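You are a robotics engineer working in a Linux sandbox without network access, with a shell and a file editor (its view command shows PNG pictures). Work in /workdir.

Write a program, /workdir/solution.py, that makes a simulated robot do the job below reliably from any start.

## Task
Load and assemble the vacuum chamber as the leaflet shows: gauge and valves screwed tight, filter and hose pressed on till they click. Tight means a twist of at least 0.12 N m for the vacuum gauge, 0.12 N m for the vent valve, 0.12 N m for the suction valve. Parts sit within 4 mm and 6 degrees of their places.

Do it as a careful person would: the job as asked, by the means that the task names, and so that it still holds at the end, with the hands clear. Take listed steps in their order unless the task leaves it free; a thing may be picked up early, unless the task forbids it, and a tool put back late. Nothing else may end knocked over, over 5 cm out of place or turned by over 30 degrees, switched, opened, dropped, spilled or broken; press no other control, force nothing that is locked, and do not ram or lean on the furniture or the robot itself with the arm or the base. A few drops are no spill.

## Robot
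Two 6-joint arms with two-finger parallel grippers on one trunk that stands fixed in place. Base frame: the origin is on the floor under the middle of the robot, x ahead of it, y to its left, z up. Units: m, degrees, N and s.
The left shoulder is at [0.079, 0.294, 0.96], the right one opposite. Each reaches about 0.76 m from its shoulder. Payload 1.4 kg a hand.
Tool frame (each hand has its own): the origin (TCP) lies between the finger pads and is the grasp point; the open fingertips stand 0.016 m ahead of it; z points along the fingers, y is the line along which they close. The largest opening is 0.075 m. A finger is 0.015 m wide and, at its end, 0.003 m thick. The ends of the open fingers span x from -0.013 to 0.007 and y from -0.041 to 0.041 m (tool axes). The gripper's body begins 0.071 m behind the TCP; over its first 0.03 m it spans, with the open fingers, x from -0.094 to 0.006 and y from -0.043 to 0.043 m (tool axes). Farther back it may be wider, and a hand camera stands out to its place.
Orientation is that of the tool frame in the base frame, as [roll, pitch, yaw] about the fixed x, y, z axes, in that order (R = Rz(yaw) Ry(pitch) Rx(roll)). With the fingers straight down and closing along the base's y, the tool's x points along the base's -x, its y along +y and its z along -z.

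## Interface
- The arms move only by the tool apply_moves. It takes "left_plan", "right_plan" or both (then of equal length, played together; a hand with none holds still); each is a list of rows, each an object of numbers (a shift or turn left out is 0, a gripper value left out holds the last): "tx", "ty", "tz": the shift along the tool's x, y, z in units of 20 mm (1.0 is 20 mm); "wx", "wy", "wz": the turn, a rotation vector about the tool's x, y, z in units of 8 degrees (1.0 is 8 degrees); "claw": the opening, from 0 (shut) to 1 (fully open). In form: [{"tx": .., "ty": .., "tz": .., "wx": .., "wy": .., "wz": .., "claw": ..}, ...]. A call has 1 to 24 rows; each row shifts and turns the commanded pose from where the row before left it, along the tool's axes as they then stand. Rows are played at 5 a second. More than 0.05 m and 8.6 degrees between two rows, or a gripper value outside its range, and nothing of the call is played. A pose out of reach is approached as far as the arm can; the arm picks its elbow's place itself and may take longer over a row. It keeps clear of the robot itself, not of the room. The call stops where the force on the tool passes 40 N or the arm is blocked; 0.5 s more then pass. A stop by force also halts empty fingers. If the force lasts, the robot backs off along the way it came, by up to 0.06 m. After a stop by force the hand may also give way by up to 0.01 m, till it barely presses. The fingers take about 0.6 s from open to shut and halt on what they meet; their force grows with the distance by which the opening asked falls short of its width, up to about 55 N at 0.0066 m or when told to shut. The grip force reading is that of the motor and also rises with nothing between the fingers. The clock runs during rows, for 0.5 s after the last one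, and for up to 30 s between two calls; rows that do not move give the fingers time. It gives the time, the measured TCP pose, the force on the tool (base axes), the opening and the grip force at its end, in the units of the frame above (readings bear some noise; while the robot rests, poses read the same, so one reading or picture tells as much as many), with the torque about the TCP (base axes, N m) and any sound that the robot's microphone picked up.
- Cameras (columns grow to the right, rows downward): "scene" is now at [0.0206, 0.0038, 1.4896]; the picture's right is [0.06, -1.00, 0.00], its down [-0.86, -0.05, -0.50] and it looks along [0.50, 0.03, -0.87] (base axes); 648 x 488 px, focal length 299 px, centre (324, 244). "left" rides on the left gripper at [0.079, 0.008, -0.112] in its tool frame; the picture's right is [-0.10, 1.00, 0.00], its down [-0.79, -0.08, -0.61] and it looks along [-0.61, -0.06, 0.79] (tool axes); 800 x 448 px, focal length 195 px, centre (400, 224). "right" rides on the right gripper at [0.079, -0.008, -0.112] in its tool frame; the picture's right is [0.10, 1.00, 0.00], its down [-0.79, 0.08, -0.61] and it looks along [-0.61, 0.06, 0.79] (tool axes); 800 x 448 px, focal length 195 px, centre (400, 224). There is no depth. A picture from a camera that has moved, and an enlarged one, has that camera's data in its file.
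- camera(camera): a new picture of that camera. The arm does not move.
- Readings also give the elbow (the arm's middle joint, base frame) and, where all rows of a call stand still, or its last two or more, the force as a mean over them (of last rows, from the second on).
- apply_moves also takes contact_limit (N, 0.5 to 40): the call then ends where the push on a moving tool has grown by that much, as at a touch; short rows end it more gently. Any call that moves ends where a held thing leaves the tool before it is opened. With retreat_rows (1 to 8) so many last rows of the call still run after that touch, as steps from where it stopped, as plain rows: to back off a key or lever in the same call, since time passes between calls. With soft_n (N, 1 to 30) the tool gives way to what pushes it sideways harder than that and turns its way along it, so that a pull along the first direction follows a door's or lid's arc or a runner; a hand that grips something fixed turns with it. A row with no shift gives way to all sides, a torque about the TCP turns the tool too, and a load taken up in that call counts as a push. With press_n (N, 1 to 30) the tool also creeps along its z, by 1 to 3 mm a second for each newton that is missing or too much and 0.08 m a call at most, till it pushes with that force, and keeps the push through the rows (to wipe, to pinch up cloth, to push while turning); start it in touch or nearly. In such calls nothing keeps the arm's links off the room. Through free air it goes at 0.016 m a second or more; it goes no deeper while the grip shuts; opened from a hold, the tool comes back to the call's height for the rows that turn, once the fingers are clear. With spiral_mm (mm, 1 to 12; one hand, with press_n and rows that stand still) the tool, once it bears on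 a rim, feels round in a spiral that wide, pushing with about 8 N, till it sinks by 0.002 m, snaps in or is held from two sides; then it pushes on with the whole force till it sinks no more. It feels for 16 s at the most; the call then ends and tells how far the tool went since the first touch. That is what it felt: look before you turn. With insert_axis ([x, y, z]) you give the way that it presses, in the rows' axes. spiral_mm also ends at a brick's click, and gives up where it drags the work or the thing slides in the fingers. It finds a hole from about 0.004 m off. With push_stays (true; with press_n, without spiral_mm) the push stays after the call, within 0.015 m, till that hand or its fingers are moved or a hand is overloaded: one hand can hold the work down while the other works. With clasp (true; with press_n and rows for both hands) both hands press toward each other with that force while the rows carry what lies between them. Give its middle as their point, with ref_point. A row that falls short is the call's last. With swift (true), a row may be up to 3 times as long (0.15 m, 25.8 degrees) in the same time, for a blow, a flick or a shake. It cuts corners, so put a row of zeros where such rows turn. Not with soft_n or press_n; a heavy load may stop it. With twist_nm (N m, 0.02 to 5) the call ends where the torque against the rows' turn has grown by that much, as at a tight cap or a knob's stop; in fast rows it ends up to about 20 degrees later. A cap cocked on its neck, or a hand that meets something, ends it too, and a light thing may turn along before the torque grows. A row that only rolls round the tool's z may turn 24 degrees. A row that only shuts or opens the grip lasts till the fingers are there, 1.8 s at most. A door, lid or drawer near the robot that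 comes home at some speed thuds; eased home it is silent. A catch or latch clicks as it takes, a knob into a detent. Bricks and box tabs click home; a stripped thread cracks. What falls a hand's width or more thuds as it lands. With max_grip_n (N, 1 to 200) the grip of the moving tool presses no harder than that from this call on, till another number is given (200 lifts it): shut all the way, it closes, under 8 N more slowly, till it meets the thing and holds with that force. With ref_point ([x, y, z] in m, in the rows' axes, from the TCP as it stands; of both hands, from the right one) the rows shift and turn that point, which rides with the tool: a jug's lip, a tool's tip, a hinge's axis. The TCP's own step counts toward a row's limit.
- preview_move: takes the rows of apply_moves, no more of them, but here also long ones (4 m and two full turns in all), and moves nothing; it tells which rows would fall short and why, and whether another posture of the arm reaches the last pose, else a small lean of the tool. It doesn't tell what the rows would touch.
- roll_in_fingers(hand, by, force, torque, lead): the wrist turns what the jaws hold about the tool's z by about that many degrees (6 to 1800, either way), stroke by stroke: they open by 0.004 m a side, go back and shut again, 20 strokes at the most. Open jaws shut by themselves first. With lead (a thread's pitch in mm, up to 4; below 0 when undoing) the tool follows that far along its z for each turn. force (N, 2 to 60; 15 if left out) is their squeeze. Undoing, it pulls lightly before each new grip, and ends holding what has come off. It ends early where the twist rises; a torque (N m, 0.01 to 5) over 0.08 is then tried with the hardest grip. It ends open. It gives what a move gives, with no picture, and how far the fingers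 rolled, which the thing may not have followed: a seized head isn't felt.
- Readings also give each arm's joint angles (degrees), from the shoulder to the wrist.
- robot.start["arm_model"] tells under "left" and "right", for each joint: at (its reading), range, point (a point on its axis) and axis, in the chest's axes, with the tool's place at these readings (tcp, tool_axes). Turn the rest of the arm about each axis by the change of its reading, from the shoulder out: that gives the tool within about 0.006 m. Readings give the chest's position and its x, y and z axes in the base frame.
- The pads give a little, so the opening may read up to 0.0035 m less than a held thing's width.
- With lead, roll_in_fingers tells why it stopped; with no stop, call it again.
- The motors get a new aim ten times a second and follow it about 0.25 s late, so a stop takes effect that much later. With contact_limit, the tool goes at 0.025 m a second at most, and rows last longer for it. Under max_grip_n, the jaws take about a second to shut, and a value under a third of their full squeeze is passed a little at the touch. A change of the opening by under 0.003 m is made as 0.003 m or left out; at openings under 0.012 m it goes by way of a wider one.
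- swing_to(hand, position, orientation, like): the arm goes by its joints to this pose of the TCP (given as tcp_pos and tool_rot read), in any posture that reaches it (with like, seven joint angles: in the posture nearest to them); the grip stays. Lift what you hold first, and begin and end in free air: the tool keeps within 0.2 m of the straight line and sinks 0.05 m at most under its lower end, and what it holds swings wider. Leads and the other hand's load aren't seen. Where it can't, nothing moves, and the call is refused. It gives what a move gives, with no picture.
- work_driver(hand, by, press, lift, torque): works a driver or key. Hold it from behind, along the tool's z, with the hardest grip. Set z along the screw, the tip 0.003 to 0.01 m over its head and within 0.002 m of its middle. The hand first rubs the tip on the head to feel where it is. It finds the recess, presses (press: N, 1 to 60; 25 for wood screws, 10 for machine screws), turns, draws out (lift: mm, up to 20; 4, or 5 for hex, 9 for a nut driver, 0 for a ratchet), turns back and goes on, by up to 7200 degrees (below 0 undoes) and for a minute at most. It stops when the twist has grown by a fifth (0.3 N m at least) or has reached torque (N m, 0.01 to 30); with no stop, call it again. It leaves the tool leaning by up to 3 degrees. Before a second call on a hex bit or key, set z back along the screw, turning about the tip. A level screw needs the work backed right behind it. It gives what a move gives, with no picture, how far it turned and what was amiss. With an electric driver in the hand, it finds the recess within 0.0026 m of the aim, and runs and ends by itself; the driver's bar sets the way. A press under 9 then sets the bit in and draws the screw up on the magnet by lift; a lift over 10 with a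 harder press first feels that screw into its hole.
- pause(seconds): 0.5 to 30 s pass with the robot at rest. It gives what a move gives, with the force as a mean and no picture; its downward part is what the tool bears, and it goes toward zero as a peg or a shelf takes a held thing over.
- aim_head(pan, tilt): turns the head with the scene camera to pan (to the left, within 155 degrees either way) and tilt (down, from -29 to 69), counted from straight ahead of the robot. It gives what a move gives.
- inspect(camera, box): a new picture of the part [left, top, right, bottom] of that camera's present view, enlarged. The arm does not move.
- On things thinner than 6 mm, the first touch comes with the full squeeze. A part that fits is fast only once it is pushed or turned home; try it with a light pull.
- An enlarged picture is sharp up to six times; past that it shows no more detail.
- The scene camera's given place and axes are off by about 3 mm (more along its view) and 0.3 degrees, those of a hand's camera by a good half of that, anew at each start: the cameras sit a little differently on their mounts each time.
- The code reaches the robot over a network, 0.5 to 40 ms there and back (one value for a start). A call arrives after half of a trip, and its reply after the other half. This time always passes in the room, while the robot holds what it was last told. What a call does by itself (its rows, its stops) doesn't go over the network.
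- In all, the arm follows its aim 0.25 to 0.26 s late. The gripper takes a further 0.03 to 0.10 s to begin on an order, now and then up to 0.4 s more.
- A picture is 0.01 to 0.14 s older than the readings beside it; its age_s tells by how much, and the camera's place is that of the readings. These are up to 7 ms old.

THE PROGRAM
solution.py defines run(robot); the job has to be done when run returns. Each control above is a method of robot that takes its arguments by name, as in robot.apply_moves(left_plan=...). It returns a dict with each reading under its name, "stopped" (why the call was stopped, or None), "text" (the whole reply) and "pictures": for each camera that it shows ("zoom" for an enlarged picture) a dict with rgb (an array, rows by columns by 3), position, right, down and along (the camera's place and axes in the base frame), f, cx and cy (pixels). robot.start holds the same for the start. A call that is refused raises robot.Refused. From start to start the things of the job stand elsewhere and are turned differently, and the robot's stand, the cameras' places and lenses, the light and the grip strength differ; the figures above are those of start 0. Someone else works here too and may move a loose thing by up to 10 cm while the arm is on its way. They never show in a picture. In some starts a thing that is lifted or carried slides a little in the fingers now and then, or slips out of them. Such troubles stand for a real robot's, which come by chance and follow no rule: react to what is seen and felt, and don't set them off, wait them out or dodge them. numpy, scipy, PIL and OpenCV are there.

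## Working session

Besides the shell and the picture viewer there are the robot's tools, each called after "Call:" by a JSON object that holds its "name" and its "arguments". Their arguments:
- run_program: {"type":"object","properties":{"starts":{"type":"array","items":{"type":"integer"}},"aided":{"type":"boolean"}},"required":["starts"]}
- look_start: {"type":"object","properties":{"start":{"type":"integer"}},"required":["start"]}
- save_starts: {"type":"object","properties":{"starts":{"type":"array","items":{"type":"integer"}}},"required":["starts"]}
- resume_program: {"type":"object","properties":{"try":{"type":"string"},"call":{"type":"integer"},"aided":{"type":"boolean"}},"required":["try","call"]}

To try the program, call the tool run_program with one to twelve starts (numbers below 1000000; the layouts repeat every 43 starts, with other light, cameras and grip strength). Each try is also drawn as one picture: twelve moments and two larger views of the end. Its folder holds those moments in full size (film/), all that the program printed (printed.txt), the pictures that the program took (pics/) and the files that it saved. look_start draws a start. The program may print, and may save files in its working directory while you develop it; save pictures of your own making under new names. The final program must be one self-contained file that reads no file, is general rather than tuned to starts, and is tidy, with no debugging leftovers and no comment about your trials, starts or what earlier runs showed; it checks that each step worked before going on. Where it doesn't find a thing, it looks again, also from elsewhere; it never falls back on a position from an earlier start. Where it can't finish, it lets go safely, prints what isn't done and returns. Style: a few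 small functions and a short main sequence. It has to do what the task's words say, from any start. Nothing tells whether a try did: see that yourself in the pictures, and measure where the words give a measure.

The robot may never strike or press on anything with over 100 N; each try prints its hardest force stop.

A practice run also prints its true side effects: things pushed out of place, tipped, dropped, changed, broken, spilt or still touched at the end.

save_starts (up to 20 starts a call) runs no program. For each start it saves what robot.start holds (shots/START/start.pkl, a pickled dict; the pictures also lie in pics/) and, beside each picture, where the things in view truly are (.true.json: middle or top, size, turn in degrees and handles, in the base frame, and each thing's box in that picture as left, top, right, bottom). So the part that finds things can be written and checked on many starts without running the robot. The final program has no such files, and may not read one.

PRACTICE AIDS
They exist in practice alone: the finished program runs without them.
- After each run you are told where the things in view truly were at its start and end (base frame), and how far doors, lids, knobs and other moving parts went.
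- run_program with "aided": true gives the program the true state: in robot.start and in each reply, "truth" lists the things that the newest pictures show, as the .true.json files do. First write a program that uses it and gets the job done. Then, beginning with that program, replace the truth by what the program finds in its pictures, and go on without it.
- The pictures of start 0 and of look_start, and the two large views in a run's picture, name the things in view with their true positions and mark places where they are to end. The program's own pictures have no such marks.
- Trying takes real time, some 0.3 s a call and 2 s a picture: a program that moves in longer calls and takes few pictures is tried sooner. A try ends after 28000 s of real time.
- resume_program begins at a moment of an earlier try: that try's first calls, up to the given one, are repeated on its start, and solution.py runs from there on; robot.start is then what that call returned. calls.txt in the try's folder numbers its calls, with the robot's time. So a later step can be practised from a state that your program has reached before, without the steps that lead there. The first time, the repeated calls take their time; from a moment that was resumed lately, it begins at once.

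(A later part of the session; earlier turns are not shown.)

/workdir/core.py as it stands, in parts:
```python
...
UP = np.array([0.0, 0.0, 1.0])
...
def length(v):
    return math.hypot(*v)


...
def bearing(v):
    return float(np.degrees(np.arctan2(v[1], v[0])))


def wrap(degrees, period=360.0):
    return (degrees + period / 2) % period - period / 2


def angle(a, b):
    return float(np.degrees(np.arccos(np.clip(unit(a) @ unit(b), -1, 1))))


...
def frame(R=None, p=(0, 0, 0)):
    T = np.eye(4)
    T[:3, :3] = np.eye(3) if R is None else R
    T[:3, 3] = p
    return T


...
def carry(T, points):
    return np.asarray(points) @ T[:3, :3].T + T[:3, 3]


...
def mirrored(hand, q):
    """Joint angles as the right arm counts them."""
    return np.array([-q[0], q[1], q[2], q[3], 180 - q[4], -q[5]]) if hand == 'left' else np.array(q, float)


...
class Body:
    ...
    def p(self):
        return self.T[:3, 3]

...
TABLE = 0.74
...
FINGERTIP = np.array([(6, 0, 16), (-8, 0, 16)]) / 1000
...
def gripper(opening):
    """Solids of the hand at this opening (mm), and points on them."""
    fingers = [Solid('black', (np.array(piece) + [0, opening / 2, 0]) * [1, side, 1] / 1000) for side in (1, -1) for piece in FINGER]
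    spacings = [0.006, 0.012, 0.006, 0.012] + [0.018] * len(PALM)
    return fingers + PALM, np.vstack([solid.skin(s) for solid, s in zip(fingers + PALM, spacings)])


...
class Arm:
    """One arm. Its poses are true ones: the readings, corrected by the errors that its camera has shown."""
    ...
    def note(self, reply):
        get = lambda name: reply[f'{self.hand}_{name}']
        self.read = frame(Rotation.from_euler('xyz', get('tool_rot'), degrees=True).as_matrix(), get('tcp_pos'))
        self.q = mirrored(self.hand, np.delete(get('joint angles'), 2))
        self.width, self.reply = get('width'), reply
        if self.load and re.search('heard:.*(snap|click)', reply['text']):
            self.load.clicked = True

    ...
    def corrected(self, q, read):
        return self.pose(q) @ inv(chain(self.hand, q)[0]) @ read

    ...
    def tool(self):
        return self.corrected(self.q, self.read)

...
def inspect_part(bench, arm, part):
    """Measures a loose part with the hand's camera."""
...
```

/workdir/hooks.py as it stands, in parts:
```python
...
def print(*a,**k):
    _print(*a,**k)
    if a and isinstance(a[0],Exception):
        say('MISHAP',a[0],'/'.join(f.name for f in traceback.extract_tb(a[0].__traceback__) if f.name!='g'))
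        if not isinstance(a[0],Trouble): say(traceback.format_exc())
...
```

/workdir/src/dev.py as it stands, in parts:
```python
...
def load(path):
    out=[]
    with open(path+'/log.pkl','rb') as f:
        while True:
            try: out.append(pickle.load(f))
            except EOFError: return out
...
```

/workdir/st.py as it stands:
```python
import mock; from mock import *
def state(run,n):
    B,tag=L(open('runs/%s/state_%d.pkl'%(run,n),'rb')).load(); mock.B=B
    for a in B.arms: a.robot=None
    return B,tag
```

```bash
cd /workdir && sed -n '/^\[340 /,/^\[421 /p' runs/037_start3/out.txt | grep "inspect_chamber\|inspect_load" | cut -c1-170 | head -12; cat q1.py; python - <<'E'
import pickle,numpy as np
from scipy.spatial.transform import Rotation as Ro
L=pickle.load(open('/workdir/runs/037_start3/log.pkl','rb'))
print(type(L),len(L)); print(L[352] if not isinstance(L,dict) else list(L)[:5])
E
```

```text
[341 729s]     < inspect_load left ('f0341_load_suction_valve.jpg [0.61]', '[-0.2  0.6  3.7] tilt 1/1', 'w 26.1')
[342 729s]     < inspect_chamber left lid ('f0342_base_lid.jpg [0.31, 0.0, 0.75, 0.0, 0.0, 0.0]', '[-0.1  1.2  7.7] tilt 0/0', 'yaw -89.9/-76.0', 'rel [-51.5 -24.8  57.5]
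[346 737s]     < inspect_load left ('f0346_load_suction_valve.jpg [0.61]', '[0.3 1.8 3.6] tilt 0/1', 'w 26.1')
[347 737s]     < inspect_chamber left lid ('f0347_base_lid.jpg [0.28, 0.0, 0.81, 0.0, 0.0, 0.0]', '[0.8 1.5 7.7] tilt 0/0', 'yaw -89.7/-76.0', 'rel [-48.5 -29.6  33.5]')
[350 746s]     < inspect_load left ('f0350_load_suction_valve.jpg [0.6]', '[0.9 2.3 4.2] tilt 0/1', 'w 26.1')
[351 746s]     < inspect_chamber left lid ('f0351_base_lid.jpg [0.29, 0.0, 0.84, 0.0, 0.0, 0.0]', '[0.9 2.  7.5] tilt 0/0', 'yaw -89.6/-76.0', 'rel [-48.6 -27.9  33.2]')
[356 751s]    < inspect_load left ('f0356_load_suction_valve.jpg [0.67]', '[1.7 0.1 4.1] tilt 1/2', 'w 26.1')
[357 751s]    < inspect_chamber left lid ('f0357_base_lid.jpg [0.3, 0.0, 0.62, 0.0, 0.0, 0.0]', '[2.  1.  9.1] tilt 0/0', 'yaw -89.2/-76.0', 'rel [-47.5 -33.2  27.6]')
[361 754s]     < inspect_load left ('f0361_load_suction_valve.jpg [0.61]', '[-0.5  0.8  3.9] tilt 0/1', 'w 26.1')
[362 754s]     < inspect_chamber left lid ('f0362_base_lid.jpg [0.3, 0.0, 0.86, 0.0, 0.0, 0.0]', '[0.2 1.  7.7] tilt 0/0', 'yaw -88.3/-76.0', 'rel [-50.6 -25.5  46.7]')
[366 762s]     < inspect_load left ('f0366_load_suction_valve.jpg [0.59]', '[0.2 1.3 3.6] tilt 0/1', 'w 26.1')
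[367 762s]     < inspect_chamber left lid ('f0367_base_lid.jpg [0.3, 0.0, 0.84, 0.0, 0.0, 0.0]', '[0.4 1.4 7.7] tilt 0/0', 'yaw -88.2/-76.0', 'rel [-47.8 -27.9  33.4]')
import sys; sys.path.insert(0,'src')
import dev, numpy as np
L=dev.load('runs/'+sys.argv[1]); a,b=int(sys.argv[2]),int(sys.argv[3]); h=sys.argv[4]; names=sys.argv[5:]
for c in L[a:b]:
    n,k,r=c['call'],c['args'],c['reply']
    k=' '.join('%s'%((len(v),round(v[-1].get('claw',-1),2)),) if x.endswith('plan') else '%s=%s'%(x[:5],v) for x,v in k.items() if x not in('box','position','orientation','like'))
    if n in('inspect','camera'):
        T=[(t['name'][-5:],(np.array(t['centre'])*1000).round().astype(int).tolist(),t['yaw'],t['tilt']) for t in r.get('truth') or [] if any(x in t['name'] for x in names)]
        if T: print(c['n'],*T)
        continue
    print(c['n'],k,np.round(np.array(r[h+'_tcp_pos'])*1000),np.round(r[h+'_tool_rot']),'w',r[h+'_width'],'q',np.delete(r[h+'_joint angles'],2).round(),'F',np.round(r[h+'_wrist_force']),r.get('stopped') or '')
<class 'dict'> 7
['n', 'call', 'args', 'reply', 'npic']
```

```bash
cd /workdir && cat > q5.py <<'E'
"""how far the foot drifts sideways while going down, swivelling and relaxing"""
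import sys,glob,re; from case import *
from scipy.spatial.transform import Rotation as Ro
for run in sys.argv[1:]:
    Lg=dev.load('runs/'+run); by={c['n']:c for c in Lg}
    lines=open('runs/%s/out.txt'%run).read().split('\n')
    for i,l in enumerate(lines):
        if '< inspect_place' in l and 'foot' in l:
            n=int(l[1:].split()[0])
            if not all(by.get(n+k,{}).get('call')=='apply_moves' for k in (0,1,2)) or by[n+3]['call']!='inspect': continue
            f=glob.glob('runs/%s/case_%04d_inspect_load.pkl'%(run,n+4))
            if not f: continue
            name,B,a,k,pics,truth=load(f[0]); arm=a[1]; part=arm.load; out=[]
            for m in (n-1,n,n+1,n+2):
                while arm.hand+'_tcp_pos' not in by[m]['reply']: m-=1
                arm.note(by[m]['reply']); T=arm.tool@arm.held; out.append(T)
            print(run[4:],n,part.name[:5],arm.hand[0],'pitch %3.0f'%np.degrees(np.arctan2(-arm.tool[2,0],-arm.tool[2,2])),*[((T[:3,3]-out[0][:3,3])*1000).round(1) for T in out[1:]],'turn %.0f'%wrap(bearing(out[2][:3,0])-bearing(out[0][:3,0])),'tilt %.1f %.1f'%(angle(out[1][:3,2],UP),angle(out[2][:3,2],UP)))
E
python q5.py 037_start3 037_start6 037_start19 037_start26 037_start31 2>&1 | head -70
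```

```text
(no output)
```

```bash
cd /workdir && python q1.py 037_start3 350 360 left | cut -c1-170; ls runs/037_start3 | grep case_03[45]
```

```text
353 (5, -1) [359.  65. 888.] [ 175.  -52. -115.] w 0.0261 q [14. 43. 91. 66. 41. 68.] F [-2. -0.  1.] 
354 (8, -1) [354.  67. 884.] [174. -51. -85.] w 0.0261 q [ 14.  21. 129.  17.  40. 113.] F [2. 1. 4.] 
355 (1, -1) [354.  67. 885.] [174. -51. -85.] w 0.0261 q [ 14.  21. 129.  17.  40. 113.] F [ 1.  1. -2.] 
359 (3, -1) [352.  66. 908.] [174. -51. -85.] w 0.0261 q [ 14.  17. 127.  22.  40. 113.] F [-1.  0. -3.] 
case_0341_inspect_load.pkl
case_0342_inspect_chamber.pkl
case_0346_inspect_load.pkl
case_0347_inspect_chamber.pkl
case_0350_inspect_load.pkl
case_0351_inspect_chamber.pkl
case_0356_inspect_load.pkl
case_0357_inspect_chamber.pkl
```

```bash
cd /workdir && sed -i "s/for k in (0,1,2)) or by\[n+3\]/for k in (1,2,3)) or by[n+4]/; s/for m in (n-1,n,n+1,n+2)/for m in (n,n+1,n+2,n+3)/" q5.py && python q5.py 037_start3 037_start6 037_start19 037_start26 037_start31 2>&1 | awk 'NR%2==1' | head -50
```

```text
start3 213 gauge r pitch  20 [  2.    0.5 -22.7] [  2.9   1.3 -23.3] [  2.7   1.6 -18.2] turn -0 tilt 0.6 0.3
start3 242 gauge r pitch  20 [-0.1  0.5 -6.9] [ 2.6  1.8 -7.1] [ 3.   1.5 -3.6] turn 30 tilt 0.4 0.8
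start3 259 gauge r pitch  21 [ 0.6 -0.7 -4.8] [ 3.8  1.8 -5.5] [ 3.9  2.  -4.6] turn 30 tilt 0.1 0.8
start3 283 gauge r pitch  17 [ 1.5  0.5 -5.4] [ 3.   2.3 -6.1] [ 1.3  2.  -5.1] turn 30 tilt 0.2 0.6
start3 368 sucti l pitch -51 [-0.1  0.8 -5.4] [-2.7 -0.1 -5.4] [-3.7  0.1 -4.1] turn 30 tilt 0.5 0.6
start3 408 sucti l pitch -50 [ 2.4 -0.2 -5.5] [-0.4 -0.8 -5.6] [-2.4 -0.6 -3.8] turn 30 tilt 0.2 0.6
start3 461 vent  r pitch -50 [ 1.2  0.4 -4.7] [-1.1 -2.1 -5.6] [ 2.2 -1.1 -3.4] turn 30 tilt 0.8 0.9
start3 488 vent  r pitch -49 [ -0.3  -1.1 -14.7] [ -1.1  -0.3 -11. ] [ -0.3  -1.2 -13.9] turn -0 tilt 0.1 0.1
start3 509 vent  r pitch -50 [ 0.5  1.2 -5.7] [-1.6 -1.3 -5.9] [ 1.1 -0.4 -3.5] turn 30 tilt 0.5 0.7
start3 566 gauge r pitch -20 [ 0.9  2.7 -4.8] [ 3.6  3.8 -5.8] [ 3.3  5.3 -3.8] turn 26 tilt 0.6 0.9
start3 596 gauge r pitch -20 [ 1.5 -0.4 -5.8] [ 4.   2.3 -6.6] [ 4.   3.3 -4.7] turn 25 tilt 0.5 0.9
start3 671 sucti l pitch  49 [ 1.9 -2.2 -6.3] [-2.3 -1.  -6.2] [-2.7 -1.2 -5.4] turn 29 tilt 0.8 0.5
start3 710 sucti l pitch  48 [ 2.  -1.4 -7.5] [ -3.4   3.2 -11.5] [ -3.3   3.  -11.1] turn 30 tilt 0.9 1.5
start3 779 vent  r pitch -50 [ 0.6  1.3 -5.9] [-2.1 -0.8 -6.5] [ 0.1 -0.6 -4.2] turn 30 tilt 0.7 0.8
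start3 805 vent  r pitch -50 [ -1.3  -1.5 -13.7] [ -1.3  -1.6 -15.4] [ -1.8   0.1 -12.7] turn -0 tilt 0.2 0.6
start3 867 gauge r pitch  20 [-0.2  2.1  6.5] [-0.9 -0.2  4. ] [-0.5  1.1  5.4] turn -0 tilt 0.3 0.4
start3 892 gauge r pitch  21 [ 1.   0.1 -4.9] [ 4.4  3.1 -5.8] [ 3.8  2.4 -4.4] turn 30 tilt 0.1 0.7
start3 919 gauge r pitch  20 [ -1.1   2.  -13.4] [  0.7   2.8 -12.2] [ -0.9   1.1 -16. ] turn -0 tilt 0.2 0.4
start3 972 sucti l pitch -10 [  0.8   2.3 -22.3] [  3.8   4.1 -23.9] [  5.3   3.  -22.5] turn -0 tilt 0.7 0.2
start3 984 sucti l pitch -10 [-0.5 -0.7 -7.4] [-5.2  1.2 -8.3] [-5.   2.5 -7.4] turn 30 tilt 0.0 1.4
start6 313 gauge r pitch -11 [  0.6   4.3 -36.4] [  3.4  -1.3 -32.7] [  5.3  -2.8 -34.2] turn 0 tilt 0.3 0.2
start6 445 sucti r pitch -70 [-0.2  2.5 -7.3] [-0.7  1.6 -7.6] [-0.8  2.3 -6.6] turn 4 tilt 0.5 0.5
start6 487 sucti r pitch -70 [-0.5  2.6 -4.9] [-0.2  0.3 -7.2] [ 0.1  0.6 -6.5] turn -0 tilt 0.7 0.5
start6 774 filte r pitch -50 [ 0.3 -0.4 -1.3] [ 0.4 -1.9  2.7] [ 0.5 -0.7  1.1] turn 0 tilt 0.5 0.3
start19 313 gauge l pitch -10 [  1.8   0.9 -26.9] [  2.3   4.2 -25.7] [  4.9   2.2 -20.4] turn -0 tilt 0.2 0.7
start19 334 gauge l pitch -14 [ 0.4  1.1 -9.8] [ -3.    3.2 -14.7] [ -1.5   2.9 -13. ] turn 30 tilt 0.2 1.2
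start19 465 gauge l pitch -30 [-1.5 -0.4  0.1] [ 1.5 -1.4 -0.2] [-0.3 -1.1 -0.4] turn -0 tilt 0.4 0.2
start19 537 sucti l pitch -48 [ 0.1 -0.4 -9.4] [ -4.9   0.9 -14.6] [ -5.2   1.  -14.1] turn 30 tilt 0.2 1.7
start19 568 sucti l pitch -49 [ -0.2   0.9 -10.4] [ -6.    1.8 -12. ] [ -6.6   1.6 -11.3] turn 30 tilt 0.1 1.3
start26 225 gauge r pitch  20 [ -2.5   0.5 -22.5] [  2.9   1.7 -22.7] [  4.3   3.5 -17.6] turn 0 tilt 0.5 0.4
start26 257 gauge r pitch  18 [  1.8   0.9 -11.1] [  2.3  -0.2 -13.7] [  2.9   0.1 -11.5] turn 30 tilt 0.4 0.2
start26 349 vent  r pitch -50 [ 1.   1.8 -6.1] [-3.3 -2.4 -5.7] [-2.1 -1.9 -3.4] turn 30 tilt 0.8 0.7
start26 384 vent  r pitch -50 [ 2.2  2.1 -3.3] [-2.5 -0.4 -3.2] [-2.  -0.4 -1.1] turn 30 tilt 1.3 0.3
start26 500 vent  r pitch -50 [ 0.3  0.3 -0.3] [-1.3  1.3  0.3] [-0.3 -0.  -1.3] turn 0 tilt 0.3 0.2
start26 548 gauge r pitch  30 [ 0.4  5.7 -8.2] [ 0.1  5.3 -5.2] [ 1.7  6.8 -3.7] turn -0 tilt 0.5 0.6
start31 260 gauge r pitch  10 [ -1.8  -0.  -26.3] [ -2.4   3.1 -21.7] [ -0.7   2.5 -20.3] turn -0 tilt 0.4 0.3
start31 285 gauge r pitch  10 [ -0.6   1.1 -11. ] [  2.    1.1 -12.8] [  2.7   1.6 -12.7] turn 30 tilt 0.3 0.4
start31 376 vent  r pitch -50 [ 1.7  0.9 -3.3] [-1.5 -1.5 -3.7] [-0.9 -1.3 -2.6] turn 30 tilt 1.1 1.0
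start31 407 vent  r pitch -50 [-0.8  0.1 -0.2] [-1.1 -0.1 -1.5] [-1.9  1.1 -0.2] turn -0 tilt 0.2 0.1
start31 428 vent  r pitch -50 [-0.1  1.5 -4.9] [-2.4 -1.7 -5.3] [-1.8 -1.3 -3.9] turn 31 tilt 0.8 0.6
start31 499 gauge r pitch -31 [ 0.9  1.8 -4.6] [ 2.2  3.7 -5.6] [ 2.4  5.2 -3.8] turn 30 tilt 1.0 1.1
start31 520 gauge r pitch -31 [ 1.2  1.2 -5.4] [ 2.3  3.2 -6.4] [ 2.9  4.3 -4.6] turn 30 tilt 0.6 1.3
start31 537 gauge r pitch -31 [ 0.3 -0.3 -5.3] [ 2.8  2.  -6.3] [ 3.1  3.5 -3.8] turn 30 tilt 0.1 0.7
start31 604 sucti l pitch -70 [-0.  -2.7  2.9] [-1.4 -0.4 -0.7] [-0.2 -1.1  0.2] turn 0 tilt 0.4 0.4
start31 626 sucti l pitch -71 [ 0.8 -0.7 -4.2] [-0.   0.3 -5.2] [-0.1 -0.7 -3.2] turn 9 tilt 0.6 1.0
start31 643 sucti l pitch -70 [ 1.1 -1.2  1.9] [ 0.2 -0.1 -3.1] [ 0.2 -0.4  1.1] turn 0 tilt 0.5 0.6
start31 668 sucti l pitch -71 [ 0.1 -0.8 -6.3] [-0.2  0.2 -6.6] [-1.6  0.2 -5.6] turn 9 tilt 0.3 0.6
start31 732 vent  r pitch -50 [ -1.1  -1.3 -12.5] [ -0.2  -2.  -11.9] [ -1.2  -2.5 -13.8] turn 0 tilt 0.3 0.1
start31 749 vent  r pitch -50 [ -0.3  -0.6 -12.2] [ -0.5  -0.4 -10.4] [ -0.3   0.2 -10.2] turn 0 tilt 0.1 0.2
start31 761 vent  r pitch -50 [ 0.9  0.6 -6.6] [-1.1 -1.4 -6.7] [-0.3 -0.9 -5.3] turn 30 tilt 0.6 0.6
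```

```bash
cd /workdir && python q5.py 037_start3 037_start26 037_start31 037_start19 037_start25 037_start27 037_start2 2>&1 | grep "turn [1-9]" | awk '!s[$1]++ || s[$1]==2'; for r in 3 26 31 19 25 27 2; do grep -m12 "inspect_place\|inspect_chamber.*lid" runs/037_start$r/out.txt | sed -e "s/('f[^ ]*jpg \[\([0-9.]*\)[^]]*\]'/\1/; s/< inspect_//; s/'rel.*//; s/tilt 0.0//" | cut -c1-110 | sed -n 4,9p; echo; done
```

```text
start3 219 gauge r pitch  21 [ 1.   1.8 -8.3] [ 0.4 13.3 -9.5] [ 0.4 14.1 -9.2] turn 27 tilt 0.4 2.3
start3 242 gauge r pitch  20 [-0.1  0.5 -6.9] [ 2.6  1.8 -7.1] [ 3.   1.5 -3.6] turn 30 tilt 0.4 0.8
start26 238 gauge r pitch  21 [ 0.2 -0.2 -6.7] [-0.5 13.2 -9.3] [-0.4 14.1 -9. ] turn 27 tilt 0.1 2.2
start26 257 gauge r pitch  18 [  1.8   0.9 -11.1] [  2.3  -0.2 -13.7] [  2.9   0.1 -11.5] turn 30 tilt 0.4 0.2
start31 270 gauge r pitch  11 [ 1.2 -1.8 -8.7] [  1.6  13.3 -10.4] [  1.2  15.3 -10. ] turn 27 tilt 0.5 2.8
start31 285 gauge r pitch  10 [ -0.6   1.1 -11. ] [  2.    1.1 -12.8] [  2.7   1.6 -12.7] turn 30 tilt 0.3 0.4
start19 319 gauge l pitch -12 [ -0.5   1.2 -10.8] [ -7.2  14.2 -11.7] [ -6.6  17.1 -10.1] turn 27 tilt 0.0 4.1
start19 334 gauge l pitch -14 [ 0.4  1.1 -9.8] [ -3.    3.2 -14.7] [ -1.5   2.9 -13. ] turn 30 tilt 0.2 1.2
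start25 303 gauge l pitch  29 [ 0.3  1.1 -8.5] [-3.2 13.5 -9.7] [-2.5 14.1 -8.7] turn 25 tilt 0.5 2.5
start25 329 gauge l pitch  30 [ 0.7  1.4 -8.3] [  1.2   0.1 -12.9] [  2.5   0.9 -11.7] turn 30 tilt 0.1 0.1
start27 340 gauge l pitch  27 [ 0.2  0.8 -7.9] [-7.  18.8 -8. ] [-6.7 20.  -7.1] turn 26 tilt 0.2 3.1
start27 406 vent  r pitch -49 [  0.9  -0.3 -10.7] [ -4.   -1.7 -18.3] [ -3.8  -1.6 -17.7] turn 13 tilt 0.1 1.3
start2 257 sucti l pitch -50 [ 0.2 -0.1 -7. ] [ 1.4  2.6 -6. ] [ 0.9  1.8 -5.3] turn 30 tilt 0.5 0.3
start2 388 vent  r pitch -49 [ 1.4 -0.5 -9.8] [  2.5  -3.8 -10.4] [ 3.1 -4.1 -9.5] turn 30 tilt 0.1 1.0
[66 156s]  place left carrier False
[70 164s]  place left carrier False
[75 175s]  place left carrier False
[94 234s]  place right carrier False
[98 242s]  place right carrier False
[102 250s]  place right carrier False

[58 138s]  place right pot False
[76 178s]  place right carrier False
[80 186s]  place right carrier False
[85 197s]  place right carrier False
[90 208s]  place right carrier False
[109 255s]  place right carrier False

[90 248s]  place right carrier False
[95 259s]  place right carrier False
[98 263s]  place right carrier False
[139 374s]  place right carrier False
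[143 382s]  place right carrier False
[147 390s]  place right carrier False

[56 126s]  place left pot False
[62 140s]  place left pot False
[83 200s]  place left carrier False
[88 212s]  place left carrier False
[93 223s]  place left carrier False
[111 267s]  place left carrier False

[72 175s]  place left carrier False
[77 186s]  place left carrier False
[82 197s]  place left carrier False
[88 212s]  place left carrier False
[107 252s]  place left carrier False
[112 263s]  place left carrier False

[67 161s]  place left carrier False
[70 165s]  place left carrier False
[89 207s]  place left carrier False
[93 215s]  place left carrier False
[96 219s]  place left carrier False
[99 224s]  place left carrier False

[69 184s]  place right carrier False
[72 188s]  place right carrier False
[75 192s]  place right carrier False
[92 233s]  place right carrier False
[97 244s]  place right carrier False
[101 252s]  place right carrier False
```

```bash
cd /workdir && python q1.py 037_start17 30 135 left | grep -A2 "conta=10" | grep -v "^--" | cut -c1-150 | head -24; echo; python q1.py 037_start6 794 933 left | grep -B1 "max_g=20 " | grep -v "^--" | cut -c1-150; cat > q6.py <<'E'
import sys; from case import *
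out=[]
for f in sorted(glob.glob('runs/037_start*/case_*_inspect_part.pkl'))[int(sys.argv[1])::2]:
    name,B,a,k,pics,truth=load(f); p=a[2]
    if p.level: continue
    try: inspect_part(*a)
    except Trouble: pass
    try: e=length(err(p,truth)[:2])
    except Exception: e=-1
    out.append((round(p.score,2),p.name[:4],int(e),f[14:26]))
print(len(out),sorted(out)[:9])
E
python q6.py 0 & python q6.py 1; wait
```

```text
33 (6, -1) conta=10 [379. 303. 771.] [176. -25. -68.] w 0.0323 q [-21.  33. 125.  26.  65.  90.] F [0. 1. 1.] stopped in row 6 (left hand): the force 
34 hand=left [379. 303. 771.] [176. -25. -68.] w 0.0323 q [-21.  33. 125.  26.  65.  90.] F [-1.  0. -0.] 
35 (2, 0.0) max_g=20 [380. 302. 772.] [176. -25. -68.] w 0.0 q [-21.  33. 125.  26.  65.  90.] F [-1.  0.  2.] 
53 (6, -1) conta=10 [368. 299. 755.] [-167.   27. -160.] w 0.032 q [ -5.  20. 146. -16.  85.  14.] F [-4. -0. 10.] 
54 (2, 0.0) max_g=20 [369. 299. 755.] [-168.   28. -160.] w 0.0238 q [ -5.  20. 146. -16.  85.  14.] F [-0.  1.  1.] stopped in row 1 (left hand): the
55 hand=left [369. 300. 755.] [-168.   28. -160.] w 0.0238 q [ -5.  20. 146. -16.  85.  14.] F [-0.  0.  1.] 
58 (10, -1) conta=10 [396. 371. 757.] [-167.   28. -160.] w 0.0238 q [-18.  25. 136.  -9.  78.   2.] F [0. 0. 1.] 
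59 (1, -1) [396. 371. 757.] [-167.   28. -160.] w 0.0238 q [-18.  25. 136.  -9.  78.   2.] F [ 1. -1. -1.] 
60 (2, 0.48) max_g=200 [396. 371. 757.] [-167.   28. -160.] w 0.0357 q [-18.  25. 136.  -9.  78.   2.] F [-0.  0.  0.] 
75 (6, -1) conta=10 [365. 299. 755.] [-168.   27. -150.] w 0.0318 q [ -3.  19. 148. -16.  91.  24.] F [-0.  1.  1.] stopped in row 6 (left hand): the 
76 hand=left [365. 299. 755.] [-168.   27. -150.] w 0.0318 q [ -3.  19. 148. -16.  91.  24.] F [-1. -0.  1.] 
77 (2, 0.0) max_g=20 [365. 299. 755.] [-168.   27. -150.] w 0.0195 q [ -3.  19. 148. -16.  91.  24.] F [1. 0. 0.] 
95 (6, -1) conta=10 [440. 297. 775.] [165. -34. -66.] w 0.032 q [-19.  51.  96.  49.  56.  85.] F [-1. -0.  4.] 
96 (2, 0.0) max_g=20 [444. 297. 772.] [166. -34. -67.] w 0.0 q [-19.  51.  96.  47.  56.  85.] F [-1.  1.  3.] 
97 (1, -1) [444. 297. 774.] [166. -35. -67.] w 0.0 q [-20.  51.  96.  47.  55.  85.] F [1. 0. 0.] 
113 (6, -1) conta=10 [428. 287. 756.] [-166.   28. -179.] w 0.032 q [ -4.  30. 128.  -4.  74.  -4.] F [-3.  0.  7.] 
114 (2, 0.0) max_g=20 [434. 286. 756.] [-166.   29. -180.] w 0.0065 q [ -4.  30. 128.  -6.  74.  -4.] F [-1.  0.  3.] 
115 (11, -1) [435. 286. 869.] [-166.   29. -180.] w 0.0063 q [ -4.  13. 120.  19.  74.  -4.] F [ 1.  0. -2.] 
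117 (22, -1) conta=10 [460. 355. 757.] [-166.   29. -179.] w 0.0065 q [-15.  35. 117.   2.  69. -13.] F [-0.  0.  2.] 
118 (1, -1) [460. 355. 757.] [-166.   29. -179.] w 0.0065 q [-15.  35. 117.   2.  69. -13.] F [-1.  0. -0.] 
119 (2, 0.25) max_g=200 [460. 353. 758.] [-165.   29. -179.] w 0.0182 q [-15.  35. 117.   2.  69. -13.] F [-1.  1. -0.] 

800 hand=left [208. 205. 773.] [ 167.  -34. -119.] w 0.0319 q [  0.  35. 134.  40.  68.  52.] F [0. 1. 0.] 
801 (2, 0.0) max_g=20 [208. 205. 773.] [ 167.  -34. -119.] w 0.0 q [  0.  35. 134.  40.  68.  52.] F [-0.  0. -0.] 
818 (6, -1) conta=10 [212. 203. 772.] [ 168.  -34. -119.] w 0.0319 q [  0.  35. 134.  40.  68.  52.] F [-0.  1.  7.] 
819 (2, 0.0) max_g=20 [218. 199. 769.] [ 170.  -34. -120.] w 0.0 q [  1.  36. 133.  38.  66.  52.] F [0. 0. 4.] 
836 (6, -1) conta=10 [208. 202. 771.] [ 167.  -34. -108.] w 0.0319 q [ -3.  33. 139.  35.  65.  59.] F [-0.  1.  6.] 
837 (2, 0.0) max_g=20 [213. 200. 768.] [ 168.  -34. -109.] w 0.0 q [ -2.  33. 139.  33.  64.  59.] F [1. 0. 1.] 
856 (6, -1) conta=10 [213. 200. 771.] [ 167.  -34. -109.] w 0.0319 q [ -2.  33. 138.  35.  65.  60.] F [1. 3. 7.] 
857 (2, 0.0) max_g=20 [217. 198. 768.] [ 169.  -34. -109.] w 0.0 q [ -2.  34. 138.  33.  64.  60.] F [-0. -0.  3.] 
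896 (6, -1) conta=10 [211. 196. 770.] [167. -34. -98.] w 0.0319 q [ -5.  31. 144.  28.  61.  67.] F [0. 3. 7.] 
897 (2, 0.0) max_g=20 [214. 195. 767.] [168. -34. -99.] w 0.0 q [ -4.  32. 144.  26.  60.  67.] F [ 1. -0.  3.] 
914 (6, -1) conta=10 [213. 195. 769.] [167. -34. -99.] w 0.0319 q [ -4.  31. 144.  28.  61.  68.] F [-1.  3.  8.] 
915 (2, 0.0) max_g=20 [218. 193. 767.] [ 169.  -34. -100.] w 0.0 q [ -4.  31. 144.  26.  61.  68.] F [0. 0. 3.] 
73 [(0.13, 'gaug', 16, '2/case_0224_'), (0.41, 'gaug', 3, '6/case_0145_'), (0.42, 'gaug', 6, '19/case_0448'), (0.43, 'gaug', 3, '26/case_0414'), (0.44, 'gaug', 3, '31/case_0459'), (0.45, 'gaug', 2, '3/case_0542_'), (0.45, 'gaug', 43, '31/case_0823'), (0.46, 'gaug', 2, '3/case_0538_'), (0.46, 'gaug', 35, '31/case_0828')]
73 [(0.13, 'filt', 7, '2/case_0651_'), (0.35, 'suct', 8, '26/case_0594'), (0.37, 'suct', 4, '3/case_0959_'), (0.42, 'gaug', 3, '26/case_0412'), (0.42, 'gaug', 5, '19/case_0446'), (0.42, 'gaug', 5, '19/case_0452'), (0.43, 'suct', 1, '26/case_0613'), (0.44, 'gaug', 3, '26/case_0416'), (0.44, 'gaug', 36, '31/case_0825')]
```

```bash
cd /workdir && cat > q7.py <<'E'
from st import *
import dev
for run,sn,ns in (('037_start17',30,(35,54,77,96,114)),('037_start6',794,(801,819,837,857,897))):
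    B,tag=state(run,sn); by={c['n']:c for c in dev.load('runs/'+run)}; arm=B.arms[0]
    for n in ns:
        Arm_note=mock.core.Arm.note if hasattr(mock,'core') else Arm.note
        r=by[n]['reply']; q=mirrored('left',np.delete(r['left_joint angles'],2)); read=frame(Rotation.from_euler('xyz',r['left_tool_rot'],degrees=True).as_matrix(),r['left_tcp_pos'])
        T=arm.corrected(q,read); pts=carry(T,gripper(32)[1]); k=pts[:,2].argmin()
        print(run,n,(T[:3,3]*1000).round(),'pitch %.0f roll %.0f'%(np.degrees(np.arctan2(-T[2,0],-T[2,2])),np.degrees(np.arcsin(T[2,1]))),'tips',(1000*(carry(T,FINGERTIP)[:,2]-TABLE)).round(1),'lowest',(1000*(pts[k,2]-TABLE)).round(1),(gripper(32)[1][k]*1000).round(),'hose',(1000*B.hose.tree.query(carry(T,[0,0,0.012]))[0]).__round__(1))
E
python q7.py; sed -n 1,200p src/c_shapes.py | sed -n 1,30p
```

```text
037_start17 35 [375. 308. 771.] pitch -23 roll 1 tips [18.5 13.1] lowest 12.9 [ -8. -19.  16.] hose 11.9
037_start17 54 [367. 303. 762.] pitch 31 roll -9 tips [ 5.1 12.2] lowest 2.0 [ 6. 19. 16.] hose 3.7
037_start17 77 [363. 303. 763.] pitch 31 roll -10 tips [ 6.2 13.3] lowest 3.0 [ 6. 19. 16.] hose 4.7
037_start17 96 [437. 301. 768.] pitch -32 roll 8 tips [18.2 10.8] lowest 8.1 [ -8. -19.  16.] hose 24.0
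037_start17 114 [431. 290. 762.] pitch 32 roll -10 tips [ 5.5 12.8] lowest 2.4 [ 6. 19. 16.] hose 28.0
037_start6 801 [206. 203. 767.] pitch -32 roll 10 tips [17.1  9.8] lowest 6.5 [ -8. -19.  16.] hose 9.3
037_start6 819 [215. 198. 764.] pitch -32 roll 8 tips [13.8  6.4] lowest 3.9 [ -8. -19.  16.] hose 6.1
037_start6 837 [210. 199. 763.] pitch -31 roll 9 tips [12.7  5.4] lowest 2.5 [ -8. -19.  16.] hose 4.9
037_start6 857 [215. 197. 763.] pitch -32 roll 9 tips [12.6  5.3] lowest 2.5 [ -8. -19.  16.] hose 4.9
037_start6 897 [212. 194. 763.] pitch -32 roll 9 tips [12.4  5. ] lowest 2.1 [ -8. -19.  16.] hose 5.1
# ---------------------------------------------------------------- shapes

# Log brightness, red against green and yellow against blue, each compared with the grey bench: mean and spread.
COLOURS = {
    'grey': ((0, 0, 0), None),
    'black': ((-0.65, 0, -0.03), (0.3, 0.08, 0.11)),
    'white': ((0.75, 0, 0), (0.27, 0.08, 0.1)),
    'brass': ((-0.2, 0.3, 0.85), (0.7, 0.14, 0.27)),
    'tan': ((0.14, 0.25, 0.47), (0.35, 0.07, 0.13)),
    'wood': ((0.45, 0.1, 0.27), (0.3, 0.1, 0.12)),
    'red': ((0, 1.0, 0.55), (0.6, 0.33, 0.22)),
    'blue': ((0, -0.37, -0.85), (0.6, 0.2, 0.35)),
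    'green': ((0, -0.75, 0.18), (0.6, 0.28, 0.18)),
    'purple': ((-0.1, 0.35, -0.55), (0.7, 0.18, 0.24)),
}


def ring_points(radius, z, n, phase=0.0):
    a = np.radians(phase) + np.arange(n) * 2 * np.pi / n
    return np.c_[radius * np.cos(a), radius * np.sin(a), np.full(n, z)]


def planes(corners):
    return np.unique(ConvexHull(corners).equations.round(7), axis=0).astype(np.float32)


def segment(a, b, spacing):
    n = max(1, int(length(b - a) / spacing))
    return np.c_[a + np.outer((np.arange(n) + 0.5) / n, b - a), np.tile(unit(b - a), (n, 1))]
```

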